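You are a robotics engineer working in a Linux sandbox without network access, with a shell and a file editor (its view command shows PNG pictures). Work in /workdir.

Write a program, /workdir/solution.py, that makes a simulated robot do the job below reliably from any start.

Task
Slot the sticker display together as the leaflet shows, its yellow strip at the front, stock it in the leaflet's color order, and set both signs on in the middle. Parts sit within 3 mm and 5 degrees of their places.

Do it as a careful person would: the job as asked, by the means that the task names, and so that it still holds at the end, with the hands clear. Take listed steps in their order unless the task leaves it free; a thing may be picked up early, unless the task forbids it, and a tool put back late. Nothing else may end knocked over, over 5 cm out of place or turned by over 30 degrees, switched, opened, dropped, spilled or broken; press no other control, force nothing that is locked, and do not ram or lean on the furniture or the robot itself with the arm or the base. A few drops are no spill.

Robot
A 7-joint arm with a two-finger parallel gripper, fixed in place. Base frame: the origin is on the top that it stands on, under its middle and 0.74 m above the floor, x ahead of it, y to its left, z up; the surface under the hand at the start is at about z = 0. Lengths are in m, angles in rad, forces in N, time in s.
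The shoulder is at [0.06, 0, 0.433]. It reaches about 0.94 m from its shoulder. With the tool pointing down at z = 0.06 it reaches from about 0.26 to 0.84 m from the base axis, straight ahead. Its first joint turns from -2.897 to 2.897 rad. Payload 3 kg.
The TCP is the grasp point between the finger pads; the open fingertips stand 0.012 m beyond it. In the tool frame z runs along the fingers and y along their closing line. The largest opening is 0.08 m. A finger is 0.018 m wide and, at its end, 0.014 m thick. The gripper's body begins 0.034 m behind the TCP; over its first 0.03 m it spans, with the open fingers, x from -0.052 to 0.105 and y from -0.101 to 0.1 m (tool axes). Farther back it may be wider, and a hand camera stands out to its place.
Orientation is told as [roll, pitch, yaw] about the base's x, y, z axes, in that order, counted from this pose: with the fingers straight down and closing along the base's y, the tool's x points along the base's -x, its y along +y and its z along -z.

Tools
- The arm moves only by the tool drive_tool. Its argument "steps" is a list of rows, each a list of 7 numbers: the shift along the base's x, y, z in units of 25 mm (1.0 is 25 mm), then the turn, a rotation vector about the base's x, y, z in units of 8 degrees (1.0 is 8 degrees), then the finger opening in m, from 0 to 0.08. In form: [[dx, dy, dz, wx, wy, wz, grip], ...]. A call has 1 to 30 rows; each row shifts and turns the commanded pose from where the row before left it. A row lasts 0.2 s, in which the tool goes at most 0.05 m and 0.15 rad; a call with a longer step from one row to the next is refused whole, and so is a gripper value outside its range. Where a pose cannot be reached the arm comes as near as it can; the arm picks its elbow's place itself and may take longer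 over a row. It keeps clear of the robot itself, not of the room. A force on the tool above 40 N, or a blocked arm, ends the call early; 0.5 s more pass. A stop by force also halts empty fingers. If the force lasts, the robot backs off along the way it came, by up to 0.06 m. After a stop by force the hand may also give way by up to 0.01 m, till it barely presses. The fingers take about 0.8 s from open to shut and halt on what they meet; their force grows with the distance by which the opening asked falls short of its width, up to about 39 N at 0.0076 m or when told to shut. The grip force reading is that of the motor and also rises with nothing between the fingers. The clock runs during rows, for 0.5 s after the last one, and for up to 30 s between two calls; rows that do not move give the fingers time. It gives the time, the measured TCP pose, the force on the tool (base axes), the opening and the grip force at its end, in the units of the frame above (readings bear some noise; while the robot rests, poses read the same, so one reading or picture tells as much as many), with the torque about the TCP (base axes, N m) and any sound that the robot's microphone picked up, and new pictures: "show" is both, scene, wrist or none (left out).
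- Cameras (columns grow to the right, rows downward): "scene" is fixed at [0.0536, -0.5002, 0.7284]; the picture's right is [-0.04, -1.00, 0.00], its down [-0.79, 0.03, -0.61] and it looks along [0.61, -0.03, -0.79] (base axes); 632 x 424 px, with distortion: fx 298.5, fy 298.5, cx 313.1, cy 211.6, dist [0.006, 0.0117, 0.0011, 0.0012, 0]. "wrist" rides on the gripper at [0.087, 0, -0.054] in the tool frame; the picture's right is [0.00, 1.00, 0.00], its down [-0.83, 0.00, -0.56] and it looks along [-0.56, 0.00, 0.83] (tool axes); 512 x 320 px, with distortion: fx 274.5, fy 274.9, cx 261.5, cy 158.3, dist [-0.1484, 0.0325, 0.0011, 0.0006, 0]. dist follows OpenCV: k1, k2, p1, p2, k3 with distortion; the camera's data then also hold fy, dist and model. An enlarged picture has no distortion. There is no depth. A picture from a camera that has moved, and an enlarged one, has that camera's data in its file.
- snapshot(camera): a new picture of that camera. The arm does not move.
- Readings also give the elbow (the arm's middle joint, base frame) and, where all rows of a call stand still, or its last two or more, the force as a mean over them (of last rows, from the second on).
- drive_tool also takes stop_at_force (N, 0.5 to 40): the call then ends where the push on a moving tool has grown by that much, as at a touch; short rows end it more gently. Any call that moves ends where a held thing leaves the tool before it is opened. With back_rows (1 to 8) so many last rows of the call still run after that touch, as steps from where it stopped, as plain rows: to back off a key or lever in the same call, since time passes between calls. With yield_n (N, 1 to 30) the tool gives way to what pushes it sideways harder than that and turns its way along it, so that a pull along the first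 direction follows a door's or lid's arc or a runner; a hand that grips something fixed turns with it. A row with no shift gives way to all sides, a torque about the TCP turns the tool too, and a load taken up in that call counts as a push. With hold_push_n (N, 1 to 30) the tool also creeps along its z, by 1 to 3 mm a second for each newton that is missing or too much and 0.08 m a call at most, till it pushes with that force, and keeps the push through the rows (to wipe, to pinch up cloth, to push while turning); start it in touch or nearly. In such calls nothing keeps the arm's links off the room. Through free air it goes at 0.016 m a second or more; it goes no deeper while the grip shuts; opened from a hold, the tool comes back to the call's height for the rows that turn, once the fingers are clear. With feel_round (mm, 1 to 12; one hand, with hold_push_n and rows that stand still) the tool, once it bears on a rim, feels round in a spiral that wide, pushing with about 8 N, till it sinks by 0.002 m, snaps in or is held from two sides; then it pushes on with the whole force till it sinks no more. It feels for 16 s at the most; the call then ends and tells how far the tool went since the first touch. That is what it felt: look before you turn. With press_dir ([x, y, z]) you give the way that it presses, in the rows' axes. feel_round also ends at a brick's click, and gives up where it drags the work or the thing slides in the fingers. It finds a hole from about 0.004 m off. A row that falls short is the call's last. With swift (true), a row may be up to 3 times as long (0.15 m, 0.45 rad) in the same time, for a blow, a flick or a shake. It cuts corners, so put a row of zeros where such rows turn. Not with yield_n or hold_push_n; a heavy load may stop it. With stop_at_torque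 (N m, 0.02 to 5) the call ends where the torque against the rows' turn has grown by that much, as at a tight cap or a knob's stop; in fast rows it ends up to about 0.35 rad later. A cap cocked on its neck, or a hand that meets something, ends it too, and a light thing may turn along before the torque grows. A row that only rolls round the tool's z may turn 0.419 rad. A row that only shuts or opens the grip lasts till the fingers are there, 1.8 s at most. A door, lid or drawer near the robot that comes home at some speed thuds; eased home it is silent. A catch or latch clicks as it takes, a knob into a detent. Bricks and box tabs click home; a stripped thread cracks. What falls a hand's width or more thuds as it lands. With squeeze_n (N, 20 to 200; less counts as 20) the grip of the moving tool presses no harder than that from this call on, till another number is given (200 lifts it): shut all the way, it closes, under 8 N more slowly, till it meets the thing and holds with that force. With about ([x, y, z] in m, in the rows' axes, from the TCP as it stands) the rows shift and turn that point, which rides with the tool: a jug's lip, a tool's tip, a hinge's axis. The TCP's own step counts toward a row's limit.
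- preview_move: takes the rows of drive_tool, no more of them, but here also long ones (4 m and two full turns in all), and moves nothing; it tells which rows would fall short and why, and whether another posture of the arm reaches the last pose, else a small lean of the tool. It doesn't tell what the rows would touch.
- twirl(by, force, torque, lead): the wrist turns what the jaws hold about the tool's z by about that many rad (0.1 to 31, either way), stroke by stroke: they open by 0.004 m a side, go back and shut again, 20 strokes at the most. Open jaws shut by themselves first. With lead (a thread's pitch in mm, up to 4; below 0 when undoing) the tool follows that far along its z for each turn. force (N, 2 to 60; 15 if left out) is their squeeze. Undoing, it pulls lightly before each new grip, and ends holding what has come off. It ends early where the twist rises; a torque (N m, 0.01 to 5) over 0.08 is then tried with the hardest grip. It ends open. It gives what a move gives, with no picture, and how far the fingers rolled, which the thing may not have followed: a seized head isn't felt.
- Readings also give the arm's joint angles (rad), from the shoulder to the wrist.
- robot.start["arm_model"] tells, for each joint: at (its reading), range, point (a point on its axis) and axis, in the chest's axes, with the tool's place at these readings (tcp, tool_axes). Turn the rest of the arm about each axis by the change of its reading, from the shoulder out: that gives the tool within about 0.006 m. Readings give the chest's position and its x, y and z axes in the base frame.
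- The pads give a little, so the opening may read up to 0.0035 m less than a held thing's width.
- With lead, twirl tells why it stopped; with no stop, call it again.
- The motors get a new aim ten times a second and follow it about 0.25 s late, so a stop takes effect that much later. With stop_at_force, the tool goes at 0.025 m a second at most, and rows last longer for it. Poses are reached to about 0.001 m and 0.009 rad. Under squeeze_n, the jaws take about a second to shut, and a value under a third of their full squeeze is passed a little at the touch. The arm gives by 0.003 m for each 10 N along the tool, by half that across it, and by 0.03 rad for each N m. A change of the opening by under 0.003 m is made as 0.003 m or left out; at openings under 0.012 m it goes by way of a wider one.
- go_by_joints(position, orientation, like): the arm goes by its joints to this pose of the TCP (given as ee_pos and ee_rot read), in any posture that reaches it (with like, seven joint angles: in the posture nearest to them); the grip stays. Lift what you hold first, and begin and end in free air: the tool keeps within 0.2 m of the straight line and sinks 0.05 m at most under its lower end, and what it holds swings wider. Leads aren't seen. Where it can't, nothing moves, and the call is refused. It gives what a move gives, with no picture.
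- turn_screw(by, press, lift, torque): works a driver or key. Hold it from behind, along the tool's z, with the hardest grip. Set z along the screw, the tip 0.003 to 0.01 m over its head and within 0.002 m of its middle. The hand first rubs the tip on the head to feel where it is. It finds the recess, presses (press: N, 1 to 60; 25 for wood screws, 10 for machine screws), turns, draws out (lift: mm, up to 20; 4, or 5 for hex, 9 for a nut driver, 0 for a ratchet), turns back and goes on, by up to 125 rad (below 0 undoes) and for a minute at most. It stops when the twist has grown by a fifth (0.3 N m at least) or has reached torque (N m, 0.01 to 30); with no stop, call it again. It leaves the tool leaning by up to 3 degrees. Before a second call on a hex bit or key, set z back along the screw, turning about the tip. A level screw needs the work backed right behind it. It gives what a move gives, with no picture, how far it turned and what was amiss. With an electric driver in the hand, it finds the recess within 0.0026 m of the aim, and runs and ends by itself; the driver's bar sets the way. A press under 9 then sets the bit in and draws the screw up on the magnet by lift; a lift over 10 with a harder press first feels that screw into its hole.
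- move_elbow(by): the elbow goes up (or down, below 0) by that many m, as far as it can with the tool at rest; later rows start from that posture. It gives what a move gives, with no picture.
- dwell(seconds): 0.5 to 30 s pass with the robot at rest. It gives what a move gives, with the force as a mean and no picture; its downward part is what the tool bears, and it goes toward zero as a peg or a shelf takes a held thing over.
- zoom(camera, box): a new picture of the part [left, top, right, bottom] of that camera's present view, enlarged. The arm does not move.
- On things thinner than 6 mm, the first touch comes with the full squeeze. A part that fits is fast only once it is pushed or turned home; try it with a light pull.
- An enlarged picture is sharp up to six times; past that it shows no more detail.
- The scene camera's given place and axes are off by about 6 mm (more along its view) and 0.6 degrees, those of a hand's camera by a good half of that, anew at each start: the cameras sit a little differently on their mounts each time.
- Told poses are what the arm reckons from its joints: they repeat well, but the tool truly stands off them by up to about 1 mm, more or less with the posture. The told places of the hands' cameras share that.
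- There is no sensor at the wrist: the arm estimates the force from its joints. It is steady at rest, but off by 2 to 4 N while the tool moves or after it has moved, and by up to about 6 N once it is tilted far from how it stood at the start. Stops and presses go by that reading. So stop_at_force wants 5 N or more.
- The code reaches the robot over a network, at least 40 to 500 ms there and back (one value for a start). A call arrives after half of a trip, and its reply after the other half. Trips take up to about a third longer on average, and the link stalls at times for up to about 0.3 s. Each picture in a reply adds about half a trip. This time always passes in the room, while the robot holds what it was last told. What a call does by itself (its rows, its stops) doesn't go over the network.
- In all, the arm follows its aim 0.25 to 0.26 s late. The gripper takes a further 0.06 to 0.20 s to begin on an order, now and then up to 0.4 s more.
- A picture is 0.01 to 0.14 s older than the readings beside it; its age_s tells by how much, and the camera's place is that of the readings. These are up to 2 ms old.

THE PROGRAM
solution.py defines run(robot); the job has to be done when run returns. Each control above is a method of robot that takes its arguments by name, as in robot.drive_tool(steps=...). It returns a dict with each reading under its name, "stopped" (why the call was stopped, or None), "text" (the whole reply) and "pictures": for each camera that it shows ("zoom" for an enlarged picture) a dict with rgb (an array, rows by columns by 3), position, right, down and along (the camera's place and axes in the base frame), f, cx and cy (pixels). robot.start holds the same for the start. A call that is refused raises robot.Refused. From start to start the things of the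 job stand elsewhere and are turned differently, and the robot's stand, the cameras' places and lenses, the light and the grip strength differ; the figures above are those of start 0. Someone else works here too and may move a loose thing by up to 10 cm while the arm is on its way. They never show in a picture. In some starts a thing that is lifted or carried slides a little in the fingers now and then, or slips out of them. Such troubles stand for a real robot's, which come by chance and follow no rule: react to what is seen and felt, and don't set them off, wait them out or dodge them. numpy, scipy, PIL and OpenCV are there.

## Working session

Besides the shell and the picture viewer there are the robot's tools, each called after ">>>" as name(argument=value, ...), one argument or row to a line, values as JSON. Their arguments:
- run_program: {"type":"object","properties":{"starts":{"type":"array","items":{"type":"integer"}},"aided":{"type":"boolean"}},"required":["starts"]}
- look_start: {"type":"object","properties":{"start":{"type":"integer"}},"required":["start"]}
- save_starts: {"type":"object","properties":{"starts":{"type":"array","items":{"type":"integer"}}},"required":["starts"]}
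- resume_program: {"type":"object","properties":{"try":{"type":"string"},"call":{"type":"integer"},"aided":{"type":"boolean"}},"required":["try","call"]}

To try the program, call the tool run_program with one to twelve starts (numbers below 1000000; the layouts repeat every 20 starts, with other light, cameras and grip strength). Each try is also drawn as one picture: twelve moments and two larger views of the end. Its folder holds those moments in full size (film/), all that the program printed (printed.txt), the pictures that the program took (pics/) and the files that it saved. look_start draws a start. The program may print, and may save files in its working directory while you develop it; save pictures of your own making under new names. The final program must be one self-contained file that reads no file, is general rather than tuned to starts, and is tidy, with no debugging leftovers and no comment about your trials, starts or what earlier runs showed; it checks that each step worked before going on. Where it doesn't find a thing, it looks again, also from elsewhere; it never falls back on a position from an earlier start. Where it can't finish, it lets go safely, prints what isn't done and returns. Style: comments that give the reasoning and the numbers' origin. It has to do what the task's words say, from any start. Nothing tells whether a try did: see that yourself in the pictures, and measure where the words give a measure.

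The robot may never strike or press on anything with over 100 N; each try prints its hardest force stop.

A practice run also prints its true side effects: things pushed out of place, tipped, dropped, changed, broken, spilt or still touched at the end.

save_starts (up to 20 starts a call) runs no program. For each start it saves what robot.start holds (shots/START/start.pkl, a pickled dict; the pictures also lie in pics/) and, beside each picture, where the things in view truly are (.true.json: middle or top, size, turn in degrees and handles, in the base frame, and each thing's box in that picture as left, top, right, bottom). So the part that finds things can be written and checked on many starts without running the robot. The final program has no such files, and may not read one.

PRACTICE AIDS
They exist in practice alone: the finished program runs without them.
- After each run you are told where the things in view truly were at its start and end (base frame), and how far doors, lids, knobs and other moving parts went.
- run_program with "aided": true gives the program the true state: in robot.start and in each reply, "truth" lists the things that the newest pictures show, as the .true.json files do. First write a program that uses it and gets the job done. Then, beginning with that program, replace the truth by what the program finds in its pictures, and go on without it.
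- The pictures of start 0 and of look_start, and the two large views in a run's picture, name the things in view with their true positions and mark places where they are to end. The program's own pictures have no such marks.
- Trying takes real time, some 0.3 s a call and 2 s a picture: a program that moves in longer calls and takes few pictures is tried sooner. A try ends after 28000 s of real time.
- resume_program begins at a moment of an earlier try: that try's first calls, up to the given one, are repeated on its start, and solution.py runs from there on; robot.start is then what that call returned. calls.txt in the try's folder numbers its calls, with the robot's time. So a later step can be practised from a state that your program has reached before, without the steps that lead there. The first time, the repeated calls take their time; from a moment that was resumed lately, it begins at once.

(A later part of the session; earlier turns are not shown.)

```bash
cd /workdir && cat src/60_job.py
```

```text
# ----------------------------------------------------------------------------
# The job
# ----------------------------------------------------------------------------

SQUEEZE = 20        # N, the least that the gripper offers: the boxes are thin card
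TOUCH = 6           # N; the force reading wanders by up to 4 while the arm moves
MOST_LEAN = 50 * DEG
LEAST_ROOM = 0.0015
SEATED = 0.002      # a part that touches lower than this above its place is home

Plan = collections.namedtuple("Plan", "price grasp opening goal")


def least_gap(grasp):
    """Wide enough to clear the part. Under 12 mm the fingers would swing wider on their way."""
    return max(grasp.width + 0.006, 0.0122)


class Job(Bench):

    # ---- keeping track

    def track(self, part, view, exactly=True):
        """Checks a resting part against a view. Returns whether it is there, or None if the view can't tell."""
        others, before = self.backdrop(part), part.pose
        if not view.shows(view.project(apply(part.pose, part.shape.corners))).any():
            return None
        match, seen = agreement(part, [view], others)
        if seen < 0.4:
            return None
        if match > 0.4 and not exactly:
            return True
        pivot = inverse(part.pose) @ frame(part.middle)
        if refine(part, [view], others, pivot, [0.003, 0.003, 0.0007, 0.006, 0.006, 0.05]) > 1.15:
            return True
        part.pose = before
        return None if match > 0 else False

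    def strayed(self, part, view):
        """Whether the view shows a patch of the part's colour that nothing accounts for, near its old place."""
        patch = Evidence(view, part.shape, self.backdrop()).votes[0] > 0.5
        pixels = np.argwhere(cv2.erode(patch.astype(np.uint8), np.ones((5, 5), np.uint8))[::2, ::2])[:, ::-1] * 2
        return np.isfinite(within(part.middle, 0.13, self.floor)(view.on_level(pixels, self.level + 0.02))).sum() > 100

    def notice(self, view):
        """Checks the loose parts against a view: someone may have moved one, out of sight or into it."""
        for part in self.parts:
            if part.pose is None or part.placed or part is self.held:
                continue
            distance = np.linalg.norm((part.middle - self.arm.pose[:3, 3])[:2])
            there = self.track(part, view, distance < 0.13)
            if there is False:
                self.lose(part)
            elif there is None and distance < 0.25 and self.strayed(part, view):
                self.seek(part, [view], SURE, part.stances[:1])
        for part in self.parts:
            if part.pose is None:
                self.seek(part, [view], SURE)
        self.bare.add(view, self.things())

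    def find(self, part):
        """Looks round where the part was last seen, then all over the mat."""
        views = []
        for azimuth in (0, 120, 240) if part.last_seen is not None else ():
            views += filter(None, [self.look_at(part.last_seen, heading(part.last_seen) / DEG + azimuth, 75, 0.38)])
            if self.seek(part, views, SURE if azimuth < 240 else LIKELY):
                return
        part.last_seen = None
        for turned in (0, 60):
            if self.seek(part, self.sweep(turned)):
                return
        raise Trouble(f"the {part.name} was not found")

    def sight_display(self, view):
        """Refits the base together with what is on it, as the arm's reckoning differs from pose to pose."""
        group = [self.base] + [part for part in self.parts if part.placed]
        spread = [0.0015, 0.0015, 0.0007, 0.001, 0.001, 0.005]
        return fit(group, [view], self.backdrop(*group), self.base.pose, spread, (5, 3, 2, 2))[0]

    def sight_held(self, view):
        """Finds how the part sits in the fingers: it can slide and swivel between the pads, but little else."""
        part = self.held
        merit = refine(part, [view], self.backdrop(part), self.grasp, [0.002, 0.0004, 0.002, 0.008, 0.03, 0.008])
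        self.grasp = inverse(part.pose) @ self.arm.pose
        return merit

    def places(self, part):
        """The poses in which the part is in its place."""
        place = self.base.pose @ shift(*np.array(part.place) * MM)
        if part.carrier:    # a rail has some play in its notches
            place = place @ shift(y=apply(inverse(place), apply(part.carrier.pose, part.carrier.shape.size[2] * EZ))[1])
        return [place @ turn(EZ, angle * DEG) for angle in part.turns]

    def misplacement(self, part):
        middle = frame(part.shape.middle)
        return min((apart(place @ middle, part.pose @ middle) for place in self.places(part)), key=lambda miss: miss[1])

    # ---- choosing a grasp

    def room(self, tool, gap, things):
        """The hand's clearance at this pose and on its way straight down to it."""
        room = self.clearance(tool, gap, things)
        for above in self.column(tool, 0.1) if room >= LEAST_ROOM else ():
            room = min(room, self.clearance(above, gap, things))
        return room

    def reaches(self, tools):
        """The first 15 mm up must go without a change of lean: the part is still in its holder."""
        chain = self.arm.chain
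        poses = [T for tool in tools for T in (tool, shift(z=0.015) @ tool, chain.eased(shift(z=0.12) @ tool))]
        return chain.solve(poses)[1].reshape(-1, 3).all(1) if tools else []

    def best_plan(self, part, pose, goals, things, suits=lambda goal: True):
        """The cheapest grasp that serves both with the part at this pose and at one of the goals; or None.
        Leaning, tight room and a long turn of the wrist all cost."""
        chain = self.arm.chain
        grasps = [Grasp(self.grasp, self.held_gap + 0.001, 0)] if part is self.held else part.grasps
        grasps = [grasp for grasp in grasps if lean_of(pose @ grasp.tool) < MOST_LEAN]
        grasps = list(itertools.compress(grasps, self.reaches([pose @ grasp.tool for grasp in grasps])))

        def price_of(tool, turned_from):
            wrist = chain.wrist_turn(tool)
            return lean_of(tool) + 0.05 * abs(wrist - chain.wrist_turn(turned_from)) + 0.02 * (wrist - chain.middle[6]) ** 2

        @functools.cache
        def pick_room(i):
            return self.room(pose @ grasps[i].tool, least_gap(grasps[i]), things)

        pairs = [(grasp.cost + price + price_of(goal @ grasp.tool, pose @ grasp.tool), i, j)
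                 for i, grasp in enumerate(grasps) for price in [price_of(pose @ grasp.tool, self.arm.pose)]
                 for j, goal in enumerate(goals) if lean_of(goal @ grasp.tool) < MOST_LEAN]
        best, suited = None, {}
        for price, i, j in sorted(pairs):
            if best and price >= best.price:
                break
            grasp, tool = grasps[i], goals[j] @ grasps[i].tool
            if pick_room(i) < LEAST_ROOM or suited.get(j) is False:
                continue
            put_room = self.room(tool, least_gap(grasp), things)
            price += max(0, 1 - pick_room(i) / 0.008) + max(0, 0.5 - put_room / 0.008)
            if put_room >= LEAST_ROOM and (not best or price < best.price) and self.reaches([tool])[0]:
                suited[j] = suited.get(j) or bool(suits(goals[j]))
                # Room to spare goes into a wider opening.
                opening = min(OPEN, least_gap(grasp) + np.clip(pick_room(i) - 0.002, 0, 0.012))
                best = Plan(price, grasp, opening, goals[j]) if suited[j] else best
        return best

    def parking_plan(self, part, things, avoid=None):
        """A way to set the part down on the mat, upright if that can be done, or else on its side."""
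        def appeal(spots):      # easy reach, and out of the way
            far = np.maximum(0, abs(np.linalg.norm(spots, axis=1) - 0.56) - 0.1)
            near = np.maximum(0, 0.2 - np.linalg.norm(spots - avoid.middle, axis=1)) if avoid else 0
            return -0.2 * far - 0.5 * near

        trials = iter(range(5))     # each look ahead takes about a second

        def leads_on(goal):
            if avoid:
                return np.linalg.norm((goal - avoid.pose)[:2, 3]) > 0.09
            return goal[2, 2] < 0.9 or part is self.held or next(trials, None) is not None and self.best_plan(part, goal, self.places(part), things)

        for stances in (part.stances[:1], part.stances[1:-1] if part.pose[2, 2] < 0.9 else []):
            goals = self.bare.free_poses(part.shape, stances, self.things(part), appeal)
            plan = goals and self.best_plan(part, part.pose, goals, things, leads_on)
            if plan:
                return plan
        return None

    def plan(self, part, avoid=None):
        """Returns what to move next and how, so as to get the part to its place (or only away from what it is
        to avoid), and whether that is its last move. It may need a new grip, or a neighbour moved first."""
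        everything = self.things(part)
        fixed = [thing for thing in everything if thing not in self.parts or thing.placed or thing is avoid]
        for things in (everything, fixed):
            direct = None if avoid else self.best_plan(part, part.pose, self.places(part), things)
            plan = direct or self.parking_plan(part, things, avoid)
            if plan and things is everything:
                return part, plan, direct is not None
            if plan:
                rooms = {thing: min(self.room(pose @ plan.grasp.tool, least_gap(plan.grasp), [thing]) for pose in (part.pose, plan.goal))
                         for thing in everything if thing not in fixed}
                for neighbour in sorted(rooms, key=rooms.get):
                    way_out = rooms[neighbour] < LEAST_ROOM and self.parking_plan(neighbour, self.things(neighbour), part)
                    if way_out:
                        return neighbour, way_out, False
        raise Trouble(f"there is no way to grip the {part.name}")

    # ---- taking and putting

    def approach(self, wanted):
        """Looks from above the grasp till the plan stands. Returns it."""
        for attempt in range(7):
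            for part in self.parts:
                # What has gone from sight may now stand in the hand's way.
                if part.pose is None and (part is wanted or part.last_seen is not None):
                    self.find(part)
            part, plan, last = self.plan(wanted)
            over = self.aloft(part.pose @ plan.grasp.tool)
            distance, angle = apart(self.arm.pose, over)
            self.arm.grip = plan.opening
            if attempt and distance < 0.03 and angle < 0.3:
                return part, plan, last
            self.travel(over)
            self.notice(self.snap())
        raise Trouble(f"the {wanted.name} does not keep still")

    def take(self, part, plan):
        arm, tool = self.arm, part.pose @ plan.grasp.tool
        self.move(self.column(shift(z=0.02) @ tool, arm.pose[2, 3] - tool[2, 3] - 0.02)[::-1] + [shift(z=0.02) @ tool], pace=0.03)
        self.move([tool], pace=0.005, stop_at_force=2 * TOUCH)
        arm.set_grip(0.0, squeeze_n=SQUEEZE)
        if not max(plan.grasp.width - 0.0045, 0.0006) < arm.gap < plan.grasp.width + 0.002:
            raise Trouble(f"the fingers closed to {arm.gap / MM:.0f} mm")
        # The pads centre the part and square it; the rest of the hand's error stays in the grasp.
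        self.grasp = plan.grasp.tool @ twist(untwist(inverse(tool) @ arm.pose) * [1, 0, 1, 0, 1, 0])
        self.held, self.held_gap, self.taken_from = part, arm.gap, part.pose
        self.move(self.column(arm.pose, 0.02), pace=0.008)

    def hover(self, pose):
        """Holds the part at this pose, and looks at it and at what is below."""
        arm, over = self.arm, pose @ self.grasp
        if np.linalg.norm((arm.pose - over)[:2, 3]) < 0.01 and apart(arm.pose, over)[1] < 0.2:
            self.move([shift(z=max(0, over[2, 3] - arm.pose[2, 3])) @ arm.pose, over], pace=0.01)
        else:
            self.travel(over)
        view = self.snap()
        if self.sight_held(view) < 0.6:
            raise Trouble("it is not seen in the fingers")
        return view

    def lower(self, goal, way):
        """Brings the held part down through the way's points till it touches. Returns how far it is above the goal."""
        tool = goal @ self.grasp
        self.arm.follow([shift(*point) @ tool for point in way] + [shift(z=-0.003) @ tool], pace=0.005, stop_at_force=TOUCH)
        self.check_hold()
        return self.arm.pose[2, 3] - tool[2, 3]

    def insert(self, part, goal):
        """The tightest fits leave 0.4 mm a side, and the arm's aim has steps of 1 mm. So a part that lands
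        on a rim is lifted off it and tried a little to one side; after a round of that, it is looked at anew."""
        axes = self.base.pose[:3, :3]
        way = np.array(part.way) * MM @ axes.T
        offsets = [size * sign * MM * axes @ direction for size in (0.6, 1.2) for direction in part.tight for sign in (1, -1)]
        for _ in range(4):
            self.sight_display(self.hover(shift(*way[0] + 0.006 * EZ) @ goal))
            goal = min(self.places(part), key=lambda pose: apart(pose, goal)[1])
            height = self.lower(goal, way)
            for aside in [0 * EZ] + offsets:
                if height < SEATED:
                    break
                here = self.arm.pose[:3, 3] - (goal @ self.grasp)[:3, 3]
                height = self.lower(shift(*aside) @ goal, [here - aside + 0.002 * EZ, (height + 0.002) * EZ])
            if height < SEATED:
                return
        raise Trouble(f"the {part.name} does not go in")

    def set_down(self, goal):
        self.notice(self.hover(shift(z=0.08) @ goal))
        self.lower(goal, [0.02 * EZ])

    def let_go(self, gap):
        self.held = None
        self.arm.set_grip(gap)
        self.move(self.column(self.arm.pose, 0.06), pace=0.015)

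    def advance(self, wanted):
        """One carry toward getting this part into its place."""
        part, plan, last = self.approach(wanted)
        part.placed = False
        self.take(part, plan)
        if last:
            self.insert(part, plan.goal)
        else:
            self.set_down(plan.goal)
        self.let_go(least_gap(plan.grasp))
        if last:
            view = self.snap()
            self.sight_display(view)
            if self.track(part, view) is False:
                self.lose(part)
            else:
                distance, angle = self.misplacement(part)
                part.placed = distance < 0.0024 and angle < 4 * DEG

    def recover(self):
        """After a step that failed: leaves the hand empty and in free air."""
        arm = self.arm
        if not self.held:
            arm.set_grip(max(arm.grip, arm.gap + 0.008, 0.0122))
        arm.follow(self.column(arm.pose, self.aloft(arm.pose)[2, 3] - arm.pose[2, 3]), pace=0.015)
        self.check_hold()
        if self.held:
            part = self.held
            plan = self.parking_plan(part, self.things(part))
            goal = plan.goal if plan else self.taken_from
            self.travel(shift(z=0.03) @ goal @ self.grasp)
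            self.arm.follow([shift(z=-0.03) @ goal @ self.grasp], pace=0.005, stop_at_force=TOUCH)
            self.check_hold()
            self.let_go(max(self.held_gap + 0.01, 0.0122))

    def see_to(self, part):
        """Tries till the part is in its place. Returns what stood in the way, or None."""
        reason = f"the {part.name} does not sit right"
        for _ in range(8):
            try:
                if self.held:
                    self.recover()
                if not part.placed:
                    self.advance(part)
            except Trouble as trouble:
                reason = str(trouble)
                with contextlib.suppress(Trouble):
                    self.recover()
        return None if part.placed else reason

    def work(self):
        views = self.survey()
        stock, (small, header), structure = boxes(), signs(), frame_parts()
        small.carrier, header.carrier = structure[4], structure[7]
        self.parts = structure + [small, header] + list(stock.values())
        self.find_parts(views)
        order = self.read_leaflet()
        rows = [assign(stock[order[row, column]], row, column) for row in range(3) for column in (2, 1, 0)]
        for part in structure + [small] + rows + [header]:
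            reason = self.see_to(part)
            if reason:
                print("Not done:", reason)
                if part in structure:
                    break
        self.travel(self.aloft(self.arm.pose, 0.1))


def run(robot):
    try:
        Job(robot).work()
    except Trouble as trouble:
        print(trouble)
```

```bash
cd /workdir && cat src/50_bench.py src/45_parts.py
```

```text
# ----------------------------------------------------------------------------
# The bench: what is known to be where, and moving and looking without touching it
# ----------------------------------------------------------------------------

WHOLE = (0, 0, 512, 320)          # the hand camera's whole picture,
PAST_FINGERS = (64, 0, 448, 240)  # and the part that the fingers leave free
# A find's merit is its colours' agreement plus the share of its edges found, so 2 at best.
SURE, LIKELY = 1.3, 0.9


def within(centre, radius, floor):
    """That floor, cut down to a disc."""
    return lambda points: np.where(np.linalg.norm((points - centre)[..., :2], axis=-1) < radius, floor(points), np.nan)


class BareMat:
    """A map of where the mat has been seen bare. The signs' stands are known by this alone."""
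    CELL = 0.005

    def __init__(self, mat):
        self.mat = mat
        self.corner = mat.shape.corners[0, :2] + self.CELL / 2
        self.votes = np.zeros(np.round(mat.shape.size[:2] / self.CELL).astype(int))

    def points(self, cells):
        return apply(self.mat.pose, np.c_[self.corner + self.CELL * cells, np.zeros(len(cells))])

    def cells(self, points):
        cells = np.round((apply(inverse(self.mat.pose), points)[..., :2] - self.corner) / self.CELL).astype(int)
        return tuple(np.moveaxis(np.clip(cells, 0, np.array(self.votes.shape) - 1), -1, 0))

    def add(self, view, things):
        cells = np.argwhere(np.isfinite(self.votes))
        pixels = view.project(self.points(cells))
        shown = view.shows(pixels, 2)
        x, y = pixels[shown].astype(int).T
        hidden = np.any([np.isfinite(view.shadow(thing)[y // 2, x // 2]) for thing in things + [view.hand]], axis=0)
        self.votes[tuple(cells[shown].T)] += (2 * view.likeness("mat")[y, x] - 1) * ~hidden

    def free_poses(self, shape, stances, things, appeal):
        """For each stance and every 30 degrees, two poses on bare mat: by their room and the appeal of their spots."""
        free = self.votes > 0
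        free[[0, -1]] = free[:, [0, -1]] = False
        for thing in things:
            free[self.cells(apply(thing.pose, thing.shape.skin))] = False
        distance = distance_transform_edt(free) * self.CELL
        spots = self.points(2 * np.argwhere(free[::2, ::2]))
        poses = []
        for resting, yaw in itertools.product(stances, range(0, 360, 30)):
            turned = self.mat.pose @ turn(EZ, yaw * DEG) @ resting
            footprint = apply(turned, np.r_[shape.corners, shape.corners[0] + shape.size * scatter(30, 3)]) - self.mat.pose[:3, 3]
            room = distance[self.cells(spots[:, None] + footprint)].min(1)
            merit = np.where(room > 0.009, np.minimum(room, 0.04) + appeal(spots), -np.inf)
            for _ in range(2):
                if np.isfinite(merit.max(initial=-np.inf)):
                    spot = spots[merit.argmax()]
                    poses.append(frame(spot - self.mat.pose[:3, 3]) @ turned)
                    merit[np.linalg.norm(spots - spot, axis=1) < 0.08] = -np.inf
        return poses


class Bench:
    def __init__(self, robot):
        self.robot, self.arm = robot, Arm(robot)
        self.camera = Camera()
        self.mount = inverse(self.arm.pose) @ View(robot.start["pictures"]["wrist"], self.camera).told
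        self.base, self.leaflet = Thing("base", base_shape()), Thing("leaflet", leaflet_shape())
        self.mat, self.table = Thing("mat", mat_shape()), Thing("table", table_shape())
        self.pedestal = Thing("pedestal", pedestal_shape(), np.eye(4))
        self.parts, self.holders = [], []
        self.bare = BareMat(self.mat)
        self.held, self.grasp, self.held_gap = None, None, 0.0     # the grasp is the tool's pose in the held part's frame
        self.ceiling = 0.305      # the hand travels above all that may stand unseen: at first, a leaning A3 sheet

    def things(self, *but):
        return [t for t in [self.pedestal, self.base, self.leaflet] + self.holders + self.parts
                if t.pose is not None and t not in but]

    def backdrop(self, *but):
        return self.things(*but) + [self.table] * (self.table.pose is not None)

    @property
    def level(self):
        """The mat's top."""
        return self.base.pose[2, 3] - BASE_HEIGHT * MM

    def on_mat(self, points, margin=0.0):
        return (abs(apply(inverse(self.mat.pose), points)[..., :2]) < self.mat.shape.size[:2] / 2 + margin).all(-1)

    # ---- clearances

    def underside(self, tool, gap):
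        """The lowest points of the hand's blocks."""
        corners = apply(tool, [corners_of(*block) for block in hand_blocks(gap)])
        return corners[np.arange(len(corners)), corners[..., 2].argmin(1)]

    def clearance(self, tool, gap, things, load=None):
        """How far the hand is from these things and from the table.
        A load is a shape and its pose; it is checked, too."""
        lowest = self.underside(tool, gap)
        floor = 0.0 if self.mat.pose is None else self.level * self.on_mat(lowest, 0.01)
        room = (lowest[:, 2] - floor).min()
        bodies = [(tool, hand_blocks(gap))] + ([(load[1], load[0].corners[None, [0, -1]])] if load else [])
        for thing, (pose, blocks) in itertools.product(things, bodies):
            relative = inverse(pose) @ thing.pose
            near = distance_to_blocks(apply(relative, [thing.shape.middle]), blocks)
            if near - np.linalg.norm(thing.shape.size) / 2 < min(room, 0.03):
                room = min(room, distance_to_blocks(apply(relative, thing.shape.skin), blocks))
        return room

    def load_at(self, tool):
        return self.held and (self.held.shape, tool @ inverse(self.grasp))

    def aloft(self, tool, extra=0.0):
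        """This pose, raised if need be till the hand and its load are above the ceiling."""
        for _ in range(2):
            points = [self.underside(tool, OPEN)] + ([apply(self.load_at(tool)[1], self.held.shape.corners)] if self.held else [])
            tool = self.arm.chain.eased(shift(z=max(0, self.ceiling + extra - np.concatenate(points)[:, 2].min())) @ tool)
        return tool

    def column(self, tool, height):
        """Poses on the way straight up from this one."""
        return [self.arm.chain.eased(shift(z=z) @ tool) for z in np.linspace(0, height, 2 + int(height / 0.02))[1:]]

    # ---- moving

    def route(self, goal):
        """A path through free air: up, across and down, as low as there is room for. None if there is none."""
        arm, things = self.arm, self.things(self.held)
        gap = max(arm.gap, arm.grip)
        for extra, detour in itertools.product((0, 0.04, 0.09, 0.2), (False, True)):
            up, over = self.aloft(arm.pose, extra), self.aloft(goal, extra)
            across = arm.chain.swing(up, over, 0.02)
            if detour:      # by way of an easy pose: upright, at middle reach
                middle = across[len(across) // 2]
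                via = tool_pose(0.55 * unit(middle[:3, 3] * [1, 1, 0]) + middle[2, 3] * EZ, yaw=tilt_and_yaw(middle)[1])
                across = arm.chain.swing(up, via, 0.02) + arm.chain.swing(via, over, 0.02)
            across = [self.aloft(T) for T in across]
            if (all(self.clearance(T, gap, things, self.load_at(T)) > 0.015 for T in across if apart(T, goal)[0] > 0.03)
                    and arm.chain.solve([up] + across + [goal], 0.03)[1].all()):
                rise, fall = (self.column(end, top[2, 3] - end[2, 3]) for end, top in ((arm.pose, up), (goal, over)))
                return rise + across + fall[::-1] + [goal]
        return None

    def move(self, path, **options):
        """Follows a path that should be free."""
        stopped = self.arm.follow(path, **options)
        self.check_hold()
        if stopped:
            raise Trouble(f"the arm was stopped on its way ({stopped})")
        distance, angle = apart(self.arm.pose, path[-1])
        if distance > 0.004 or angle > 0.04:
            raise Trouble(f"the arm fell {distance / MM:.0f} mm and {angle / DEG:.0f} degrees short")

    def travel(self, goal):
        path = self.route(goal)
        if path is None:
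            raise Trouble("there is no free way to where the hand should go")
        self.move(path)

    def check_hold(self):
        if self.held:
            self.held.pose = self.arm.pose @ inverse(self.grasp)
            if self.arm.gap < 0.5 * self.held_gap:
                self.lose(self.held)
                raise Trouble("it slipped out of the fingers")

    def lose(self, part):
        part.last_seen, part.pose, part.placed = part.middle * [1, 1, 0] + 0.03 * EZ, None, False
        if part is self.held:
            self.held = None

    # ---- looking

    def snap(self, box=WHOLE):
        picture = self.robot.zoom(camera="wrist", box=list(box))["pictures"]["zoom"]
        hand = Thing("hand", fingers_shape(round(self.arm.gap / MM * 2) / 2), self.arm.pose)
        return View(picture, self.camera, hand)

    def look_at(self, point, azimuth, elevation, distance, box=PAST_FINGERS):
        """A view of a point, from as near the given direction (degrees) as the arm can manage; or None."""
        # The box's middle lies this far off the optical axis (row 158, 275 px a radian).
        dip = ((box[1] + box[3]) / 2 - 158) / 275
        options = sorted(itertools.product(range(-150, 181, 30), (elevation, 56, 75, 88), (0, 0.08)),
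                         key=lambda o: abs(o[0]) + 2 * abs(o[1] - elevation) + 300 * o[2])
        tools = []
        for swerve, steep, farther in options:
            eye = frame(point) @ turn(EZ, (azimuth + swerve + 90) * DEG) @ turn(EX, (90 + steep) * DEG)
            tools.append(eye @ shift(z=-distance - farther) @ turn(EX, dip) @ inverse(self.mount))
        for tool, reached in zip(tools, self.arm.chain.solve(tools, 0.15)[1]):
            path = reached and np.allclose(tool, self.aloft(tool)) and self.route(tool)
            if path:
                self.arm.follow(path)
                return self.snap(box)
        return None

    def find_base(self):
        """Looks where the scene camera sees most of the mat's blue, then all over the arm's reach."""
        scene = View(self.robot.zoom(camera="scene", box=[0, 0, 632, 424])["pictures"]["zoom"], Camera())
        blue = scene.on_level(np.argwhere(cv2.blur(scene.likeness("mat"), (5, 5)) > 0.9)[:, ::-1], 0.0)
        blue = blue[(abs(np.linalg.norm(blue, axis=1) - 0.6) < 0.35) & (blue[:, 0] > 0.15)]
        spots = [np.median(blue, axis=0)] if len(blue) > 200 else []
        spots += [apply(turn(EZ, angle * DEG), 0.55 * EX) for angle in (0, -30, 30, -60, 60)]
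        for spot in spots:
            view = self.look_at(spot, heading(spot) / DEG, 75, 0.5, WHOLE)
            mat = view and view.likeness("mat") > 0.5
            if view and mat.mean() > 0.05:
                # The mat's colour tells the camera's cast.
                gain = PALETTE["mat"][1] / np.median(view.rgb[mat], axis=0)
                self.camera.gain = gain / gain.mean()
                merit, pose = search(self.base, [view], [], [stance(self.base.shape, np.eye(4))],
                                     within(np.zeros(3), 0.95, lambda points: 0.008), 0.008)
                if merit > SURE:
                    self.base.pose = frame(pose[:3, 3]) @ turn(EZ, heading(pose[:3, 0]))
                    return view
        raise Trouble("the base was not found")

    def calibrate(self, views):
        """The base stands still, so views of it from several sides tell how the camera sits on the hand."""
        loose = [0.004] * 3 + [0.007] * 3       # twice what the robot's maker gives
        spread = [0.01, 0.01, 0.01, 0, 0, 0.03]
        fit([self.base], views, self.things(self.base), self.base.pose, spread, (12, 9, 6, 4, 3), loose)
        share, _ = fit([self.base], views, self.things(self.base), self.base.pose, spread, (14, 9, 5, 3, 2, 2), loose, True)
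        if share < 0.6:
            raise Trouble("the views of the base do not agree")

    def around(self, x, y, z=0.0):
        return apply(self.base.pose, (x, y, z))

    def sweep(self, turned=0):
        """Views that take in the mat and a margin round it: from the front, and toward both ends."""
        yaw, views = heading(self.base.pose[:3, 0]) / DEG, []
        for x, azimuth, elevation in ((-0.2, 60, 78), (-0.12, 90, 65), (0.16, 90, 72), (0.27, 0, 62), (0.3, 130, 80)):
            views.append(self.look_at(self.around(x, 0.03), yaw + azimuth + turned, elevation, 0.44))
        return [view for view in views if view]

    def survey(self):
        views = [self.find_base()] + self.sweep()
        self.calibrate(views)
        yaw = heading(self.base.pose[:3, 0]) / DEG
        for azimuth in (90, 0, 180, 270):
            views += filter(None, [self.look_at(self.around(0, 0.1), yaw + azimuth, 56, 0.5, WHOLE)])
            for thing, leaning, lean, slack in ((self.mat, 0, 0, 0.003), (self.leaflet, -30, 0.05, 0.007)):
                if thing.pose is None:
                    merit, pose = search(thing, views, self.things(), [stance(thing.shape, turn(EX, leaning * DEG))],
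                                         within(self.base.middle, 0.6, lambda points: self.level - slack / 2), slack, lean)
                    thing.pose = pose if merit > LIKELY else None
            if self.mat.pose is not None and self.leaflet.pose is not None:
                break
        else:
            raise Trouble("the mat or the leaflet was not found")
        self.mat.pose = self.table.pose = frame([*self.mat.pose[:2, 3], self.level]) @ turn(EZ, heading(self.mat.pose[:3, 0]))
        self.ceiling = 0.135      # the tallest part stands 0.111 m high
        close = [self.look_at(self.base.middle, yaw + azimuth, elevation, 0.28, WHOLE)
                 for azimuth, elevation in ((90, 50), (0, 80), (-90, 70))]
        views += filter(None, close)
        self.calibrate(views)
        return views

    def read_leaflet(self):
        """The colours in the leaflet's view from above: rows from the front, columns from the left."""
        cells = np.array([[PLAN_MIDDLE + PLAN_SCALE * np.array([(column - 1) * BOX_PITCH + dx, 0, (row - 1) * 24.5 + dz])
                           for dx in (-12, -4, 4, 12) for dz in (-2, 2)] for row in range(3) for column in range(3)]) * MM
        azimuth = heading(self.leaflet.pose[:3, 1]) / DEG
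        votes = np.zeros((9, 9))
        for swerve, elevation in ((0, 65), (-40, 75), (40, 56), (0, 85)):
            view = self.look_at(apply(self.leaflet.pose, PLAN_MIDDLE * MM), azimuth + swerve, elevation, 0.33, (160, 60, 352, 180))
            if view:
                sheet = Thing("leaflet", self.leaflet.shape, self.leaflet.pose)
                fit([sheet], [view], self.things(self.leaflet), sheet.pose, [0.003] * 3 + [0.005] * 3, (8, 5, 3, 2))
                points = apply(sheet.pose, cells.reshape(-1, 3))
                pixels = view.project(points)
                seen = view.shows(pixels, 1)
                for thing in self.things(self.leaflet):
                    seen &= np.isinf(thing.hit(view.pose[:3, 3], view.rays(pixels)))
                x, y = np.round(pixels * seen[:, None]).astype(int).T
                votes += np.transpose([(view.likeness(c)[y, x] * seen).reshape(9, -1).mean(1) for c in BOX_COLOURS])
                cell, colour = linear_sum_assignment(-votes)
                # One cell may be hidden: it takes the colour that is left.
                if (votes[cell, colour] > 0.4).sum() >= 8:
                    return np.array(BOX_COLOURS)[colour].reshape(3, 3)
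        raise Trouble("the leaflet's colour order could not be read")

    def floor(self, points):
        """The height of a loose part's underside here: on the table, the mat or the base (a stand adds 4 mm)."""
        on_base = (abs(apply(inverse(self.base.pose), points)[..., :2]) < self.base.shape.size[:2] / 2).all(-1)
        height = 0.001 + self.level * self.on_mat(points) + BASE_HEIGHT * MM * on_base
        return np.where(self.on_mat(points, 0.2), height, np.nan)

    def seek(self, part, views, least=LIKELY, stances=None):
        """Searches these views for a loose part, and keeps its pose if the find has that much merit."""
        floor = self.floor if part.last_seen is None else within(part.last_seen, 0.25, self.floor)
        merit, pose = search(part, views, self.backdrop(part), stances or part.stances, floor)
        if merit > least:
            part.pose, part.last_seen = pose, None
        return merit > least

    def find_parts(self, views):
        """Sure finds come first, and the larger of two look-alikes before the smaller, lest one take the other's place."""
        parts = sorted(self.parts, key=lambda part: -len(part.shape.specks) * part.shape.speck_area)
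        for turned in (0, 60):
            views = views if not turned else self.sweep(turned)
            for sure, part in itertools.product((True, False), parts):
                if part.pose is None:
                    self.seek(part, views, *((SURE, part.stances[:1]) if sure else ()))
            for view in views:
                self.bare.add(view, self.things())
            if all(part.pose is not None for part in parts):
                break
        self.holders = [Thing("holder", part.holder, frame([*part.pose[:2, 3], self.level]) @ turn(EZ, heading(part.pose[:3, 0])))
                        for part in parts if part.holder and part.pose is not None and part.pose[2, 2] > 0.9]


# ----------------------------------------------------------------------------
# The parts: where each goes, how it may be gripped, and the way in
# ----------------------------------------------------------------------------

Grasp = collections.namedtuple("Grasp", "tool width cost")    # the tool's pose in the part's frame


def grasps_at(spot, closing, width, angles=(0,), ahead=0, cost=0.0):
    """Grasps from above, swung by these angles (degrees) about the closing line, with the camera on
    either side. The TCP lies at the spot (mm), or so far from it toward the camera."""
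    grasps = []
    for angle, y in itertools.product(angles, (closing, -closing)):
        z = apply(turn(closing, angle * DEG), -EZ)
        x = np.cross(y, z)
        grasps.append(Grasp(frame((spot + ahead * x) * MM, np.transpose([x, y, z])), width * MM, cost))
    return grasps


def box_grasps():
    """By the faces or by the narrow sides, from all round, so that a box that lies can be stood up."""
    grasps = []
    for closing, across, width, half in ((EY, EX, 17, 23), (EX, EY, 46, 8.5)):
        for inset, side, end in itertools.product((6, 1), (-1, 0, 1), (-1, 0, 1)):
            outward = side * across + end * EZ
            angles = [a for a in range(0, 360, 15) if apply(turn(closing, a * DEG), EZ) @ unit(outward) > 0.6]
            spot = 32 * EZ + side * (half - inset) * across + end * (32 - inset) * EZ
            grasps += grasps_at(spot, closing, width, angles, cost=0.2 * (inset < 6) + 0.1 * abs(side * end))
    return grasps


def stance(shape, turned):
    """The shape so turned, with its middle above the origin and its underside at zero."""
    corners = apply(turned, shape.corners)
    return shift(*-corners.mean(0)[:2], -corners[:, 2].min()) @ turned


class Part(Thing):
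    """A piece of the kit.

    place: where it ends, in the display's frame (mm). way: the points (mm from that place) through which
    it comes down, keeping off what is beside it for as long as it can. tight: the directions in which it
    has little play there. turns: the ways round that it may sit (degrees). holder: what it first stands in.
    """

    def __init__(self, name, shape, grasps, place=None, way=(), tight=(EY, EX), turns=(0, 180), holder=None):
        super().__init__(name, shape)
        self.grasps, self.tight, self.turns, self.holder = grasps, tight, turns, holder
        self.place, self.way = place, way
        self.stances = [stance(shape, turned) for turned in
                        (np.eye(4), turn(EX, np.pi / 2), turn(EY, np.pi / 2), turn(EX, np.pi))]
        self.carrier = None     # the rail that a sign sits on
        self.placed = False
        self.last_seen = None   # where it was when it was lost from sight


def along_top(shape, height, width, offsets, angles=(0,), ahead=0):
    """Grasps across a part's top edge, the fingertips as deep as with the upright TCP at this height."""
    grasps = []
    for x, angle in itertools.product(offsets, angles):
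        dip = 12 * np.cos(angle * DEG) + 9 * abs(np.sin(angle * DEG)) - 12
        grasps += grasps_at(x * EX + (height + dip) * EZ, EY, width, [angle], ahead, abs(x) / 50)
    return [grasp for grasp in grasps
            if distance_to_blocks(apply(inverse(grasp.tool), shape.skin), hand_blocks(grasp.width)[8:]) > 0.003]


def frame_parts():
    """The steps, sides, rails and back panel, in the leaflet's order."""
    parts = []
    for tier, name in enumerate(("low step", "high step")):
        height, way = RISE * (tier + 1), [(0, 3 * tier, RISE + 4), (0, 3 * tier, PEG_HEIGHT + 4), (0, 0, PEG_HEIGHT + 3)]
        shape = step_shape(height)
        grasps = along_top(shape, height - 3, 23.7, (0, -15, 15, -30, 30, -45, 45), range(-40, 41, 10))
        parts.append(Part(name, shape, grasps, (0, PEG_Y[tier], 0), way))
    # Gripped in the tall half, as low as the hand's body allows over the top.
    shape, grasps = side_shape(), grasps_at(22 * EX + 76 * EZ, EY, 6)
    for name, side in (("left side", -1), ("right side", 1)):
        way = [(3 * side, 0, SLOT_DEPTH + 2 * RISE + 4), (3 * side, 0, SLOT_DEPTH + 4), (0, 0, SLOT_DEPTH + 3)]
        parts.append(Part(name, shape, grasps, (side * SIDE_X, 0, -SLOT_DEPTH), way, (EX,), (90,), holder_shape(70)))
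    # The fingertips stay over a rail's holder (10 mm high). Off the middle, the camera sees its near end.
    for tier, name in enumerate(("front rail", "middle rail", "rear rail", "back panel")):
        height, grip = (46, 42) if tier == 3 else (22, 24)
        shape = rail_shape(height)
        grasps = along_top(shape, grip, 5, (0, -20, 20, -40, 40), range(-30, 31, 10), ahead=12)
        parts.append(Part(name, shape, grasps, (0, RAIL_Y[tier], min(tier, 2) * RISE), [(0, 0, height + 4)],
                          holder=holder_shape(118)))
    return parts


def signs():
    # The small sign is gripped by its ends: across it, the hand's body would meet the back panel.
    grasps = grasps_at(31 * EZ, EX, 36) + grasps_at(35 * EZ, EX, 36, cost=0.3) + grasps_at(35 * EZ, EY, 3, cost=0.3)
    small = Part("small sign", sign_shape("red", 10, 36, 31, (22.5, 10, 10)), grasps, (0, RAIL_Y[0], 22 - 10), [(0, 0, 13)], (EY,))
    shape = sign_shape("amber", 16, 130, 81, (53, 94, 30))
    header = Part("header sign", shape, along_top(shape, 76, 3, (0, -20, 20), range(-30, 31, 10)),
                  (0, RAIL_Y[3], 94 - 16), [(0, 2, 38), (0, 2, 20), (0, 0, 19)], (EY,))
    return small, header


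def boxes():
    grasps = box_grasps()
    return {colour: Part(colour + " box", box_shape(colour), grasps) for colour in BOX_COLOURS}


def assign(box, row, column):
    """Gives a box its place. Rows count from the front and columns from the left; a row is stocked from the right."""
    # A sign's foot reaches 1.6 mm into the middle of the front pocket and of the back one, so those rows
    # stand off it. The outer boxes leave the middle one a little more room.
    box.place = ((column - 1) * (BOX_PITCH + 0.4), (RAIL_Y[row] + RAIL_Y[row + 1]) / 2 + 0.6 * (1 - row), row * RISE)
    # It passes its neighbour's top at 64 mm, the side and the rail behind it at 46, the rail before it at 22.
    x, y = -2.5 * (column > 0), -1.5 + 0.6 * (row == 2)
    box.way = [(-2.5, y, 68), (-2.5, y, 52), (x, y, 49), (x, y, 30), (x, 0, 28), (x, 0, 4), (0, 0, 3)]
    return box
```

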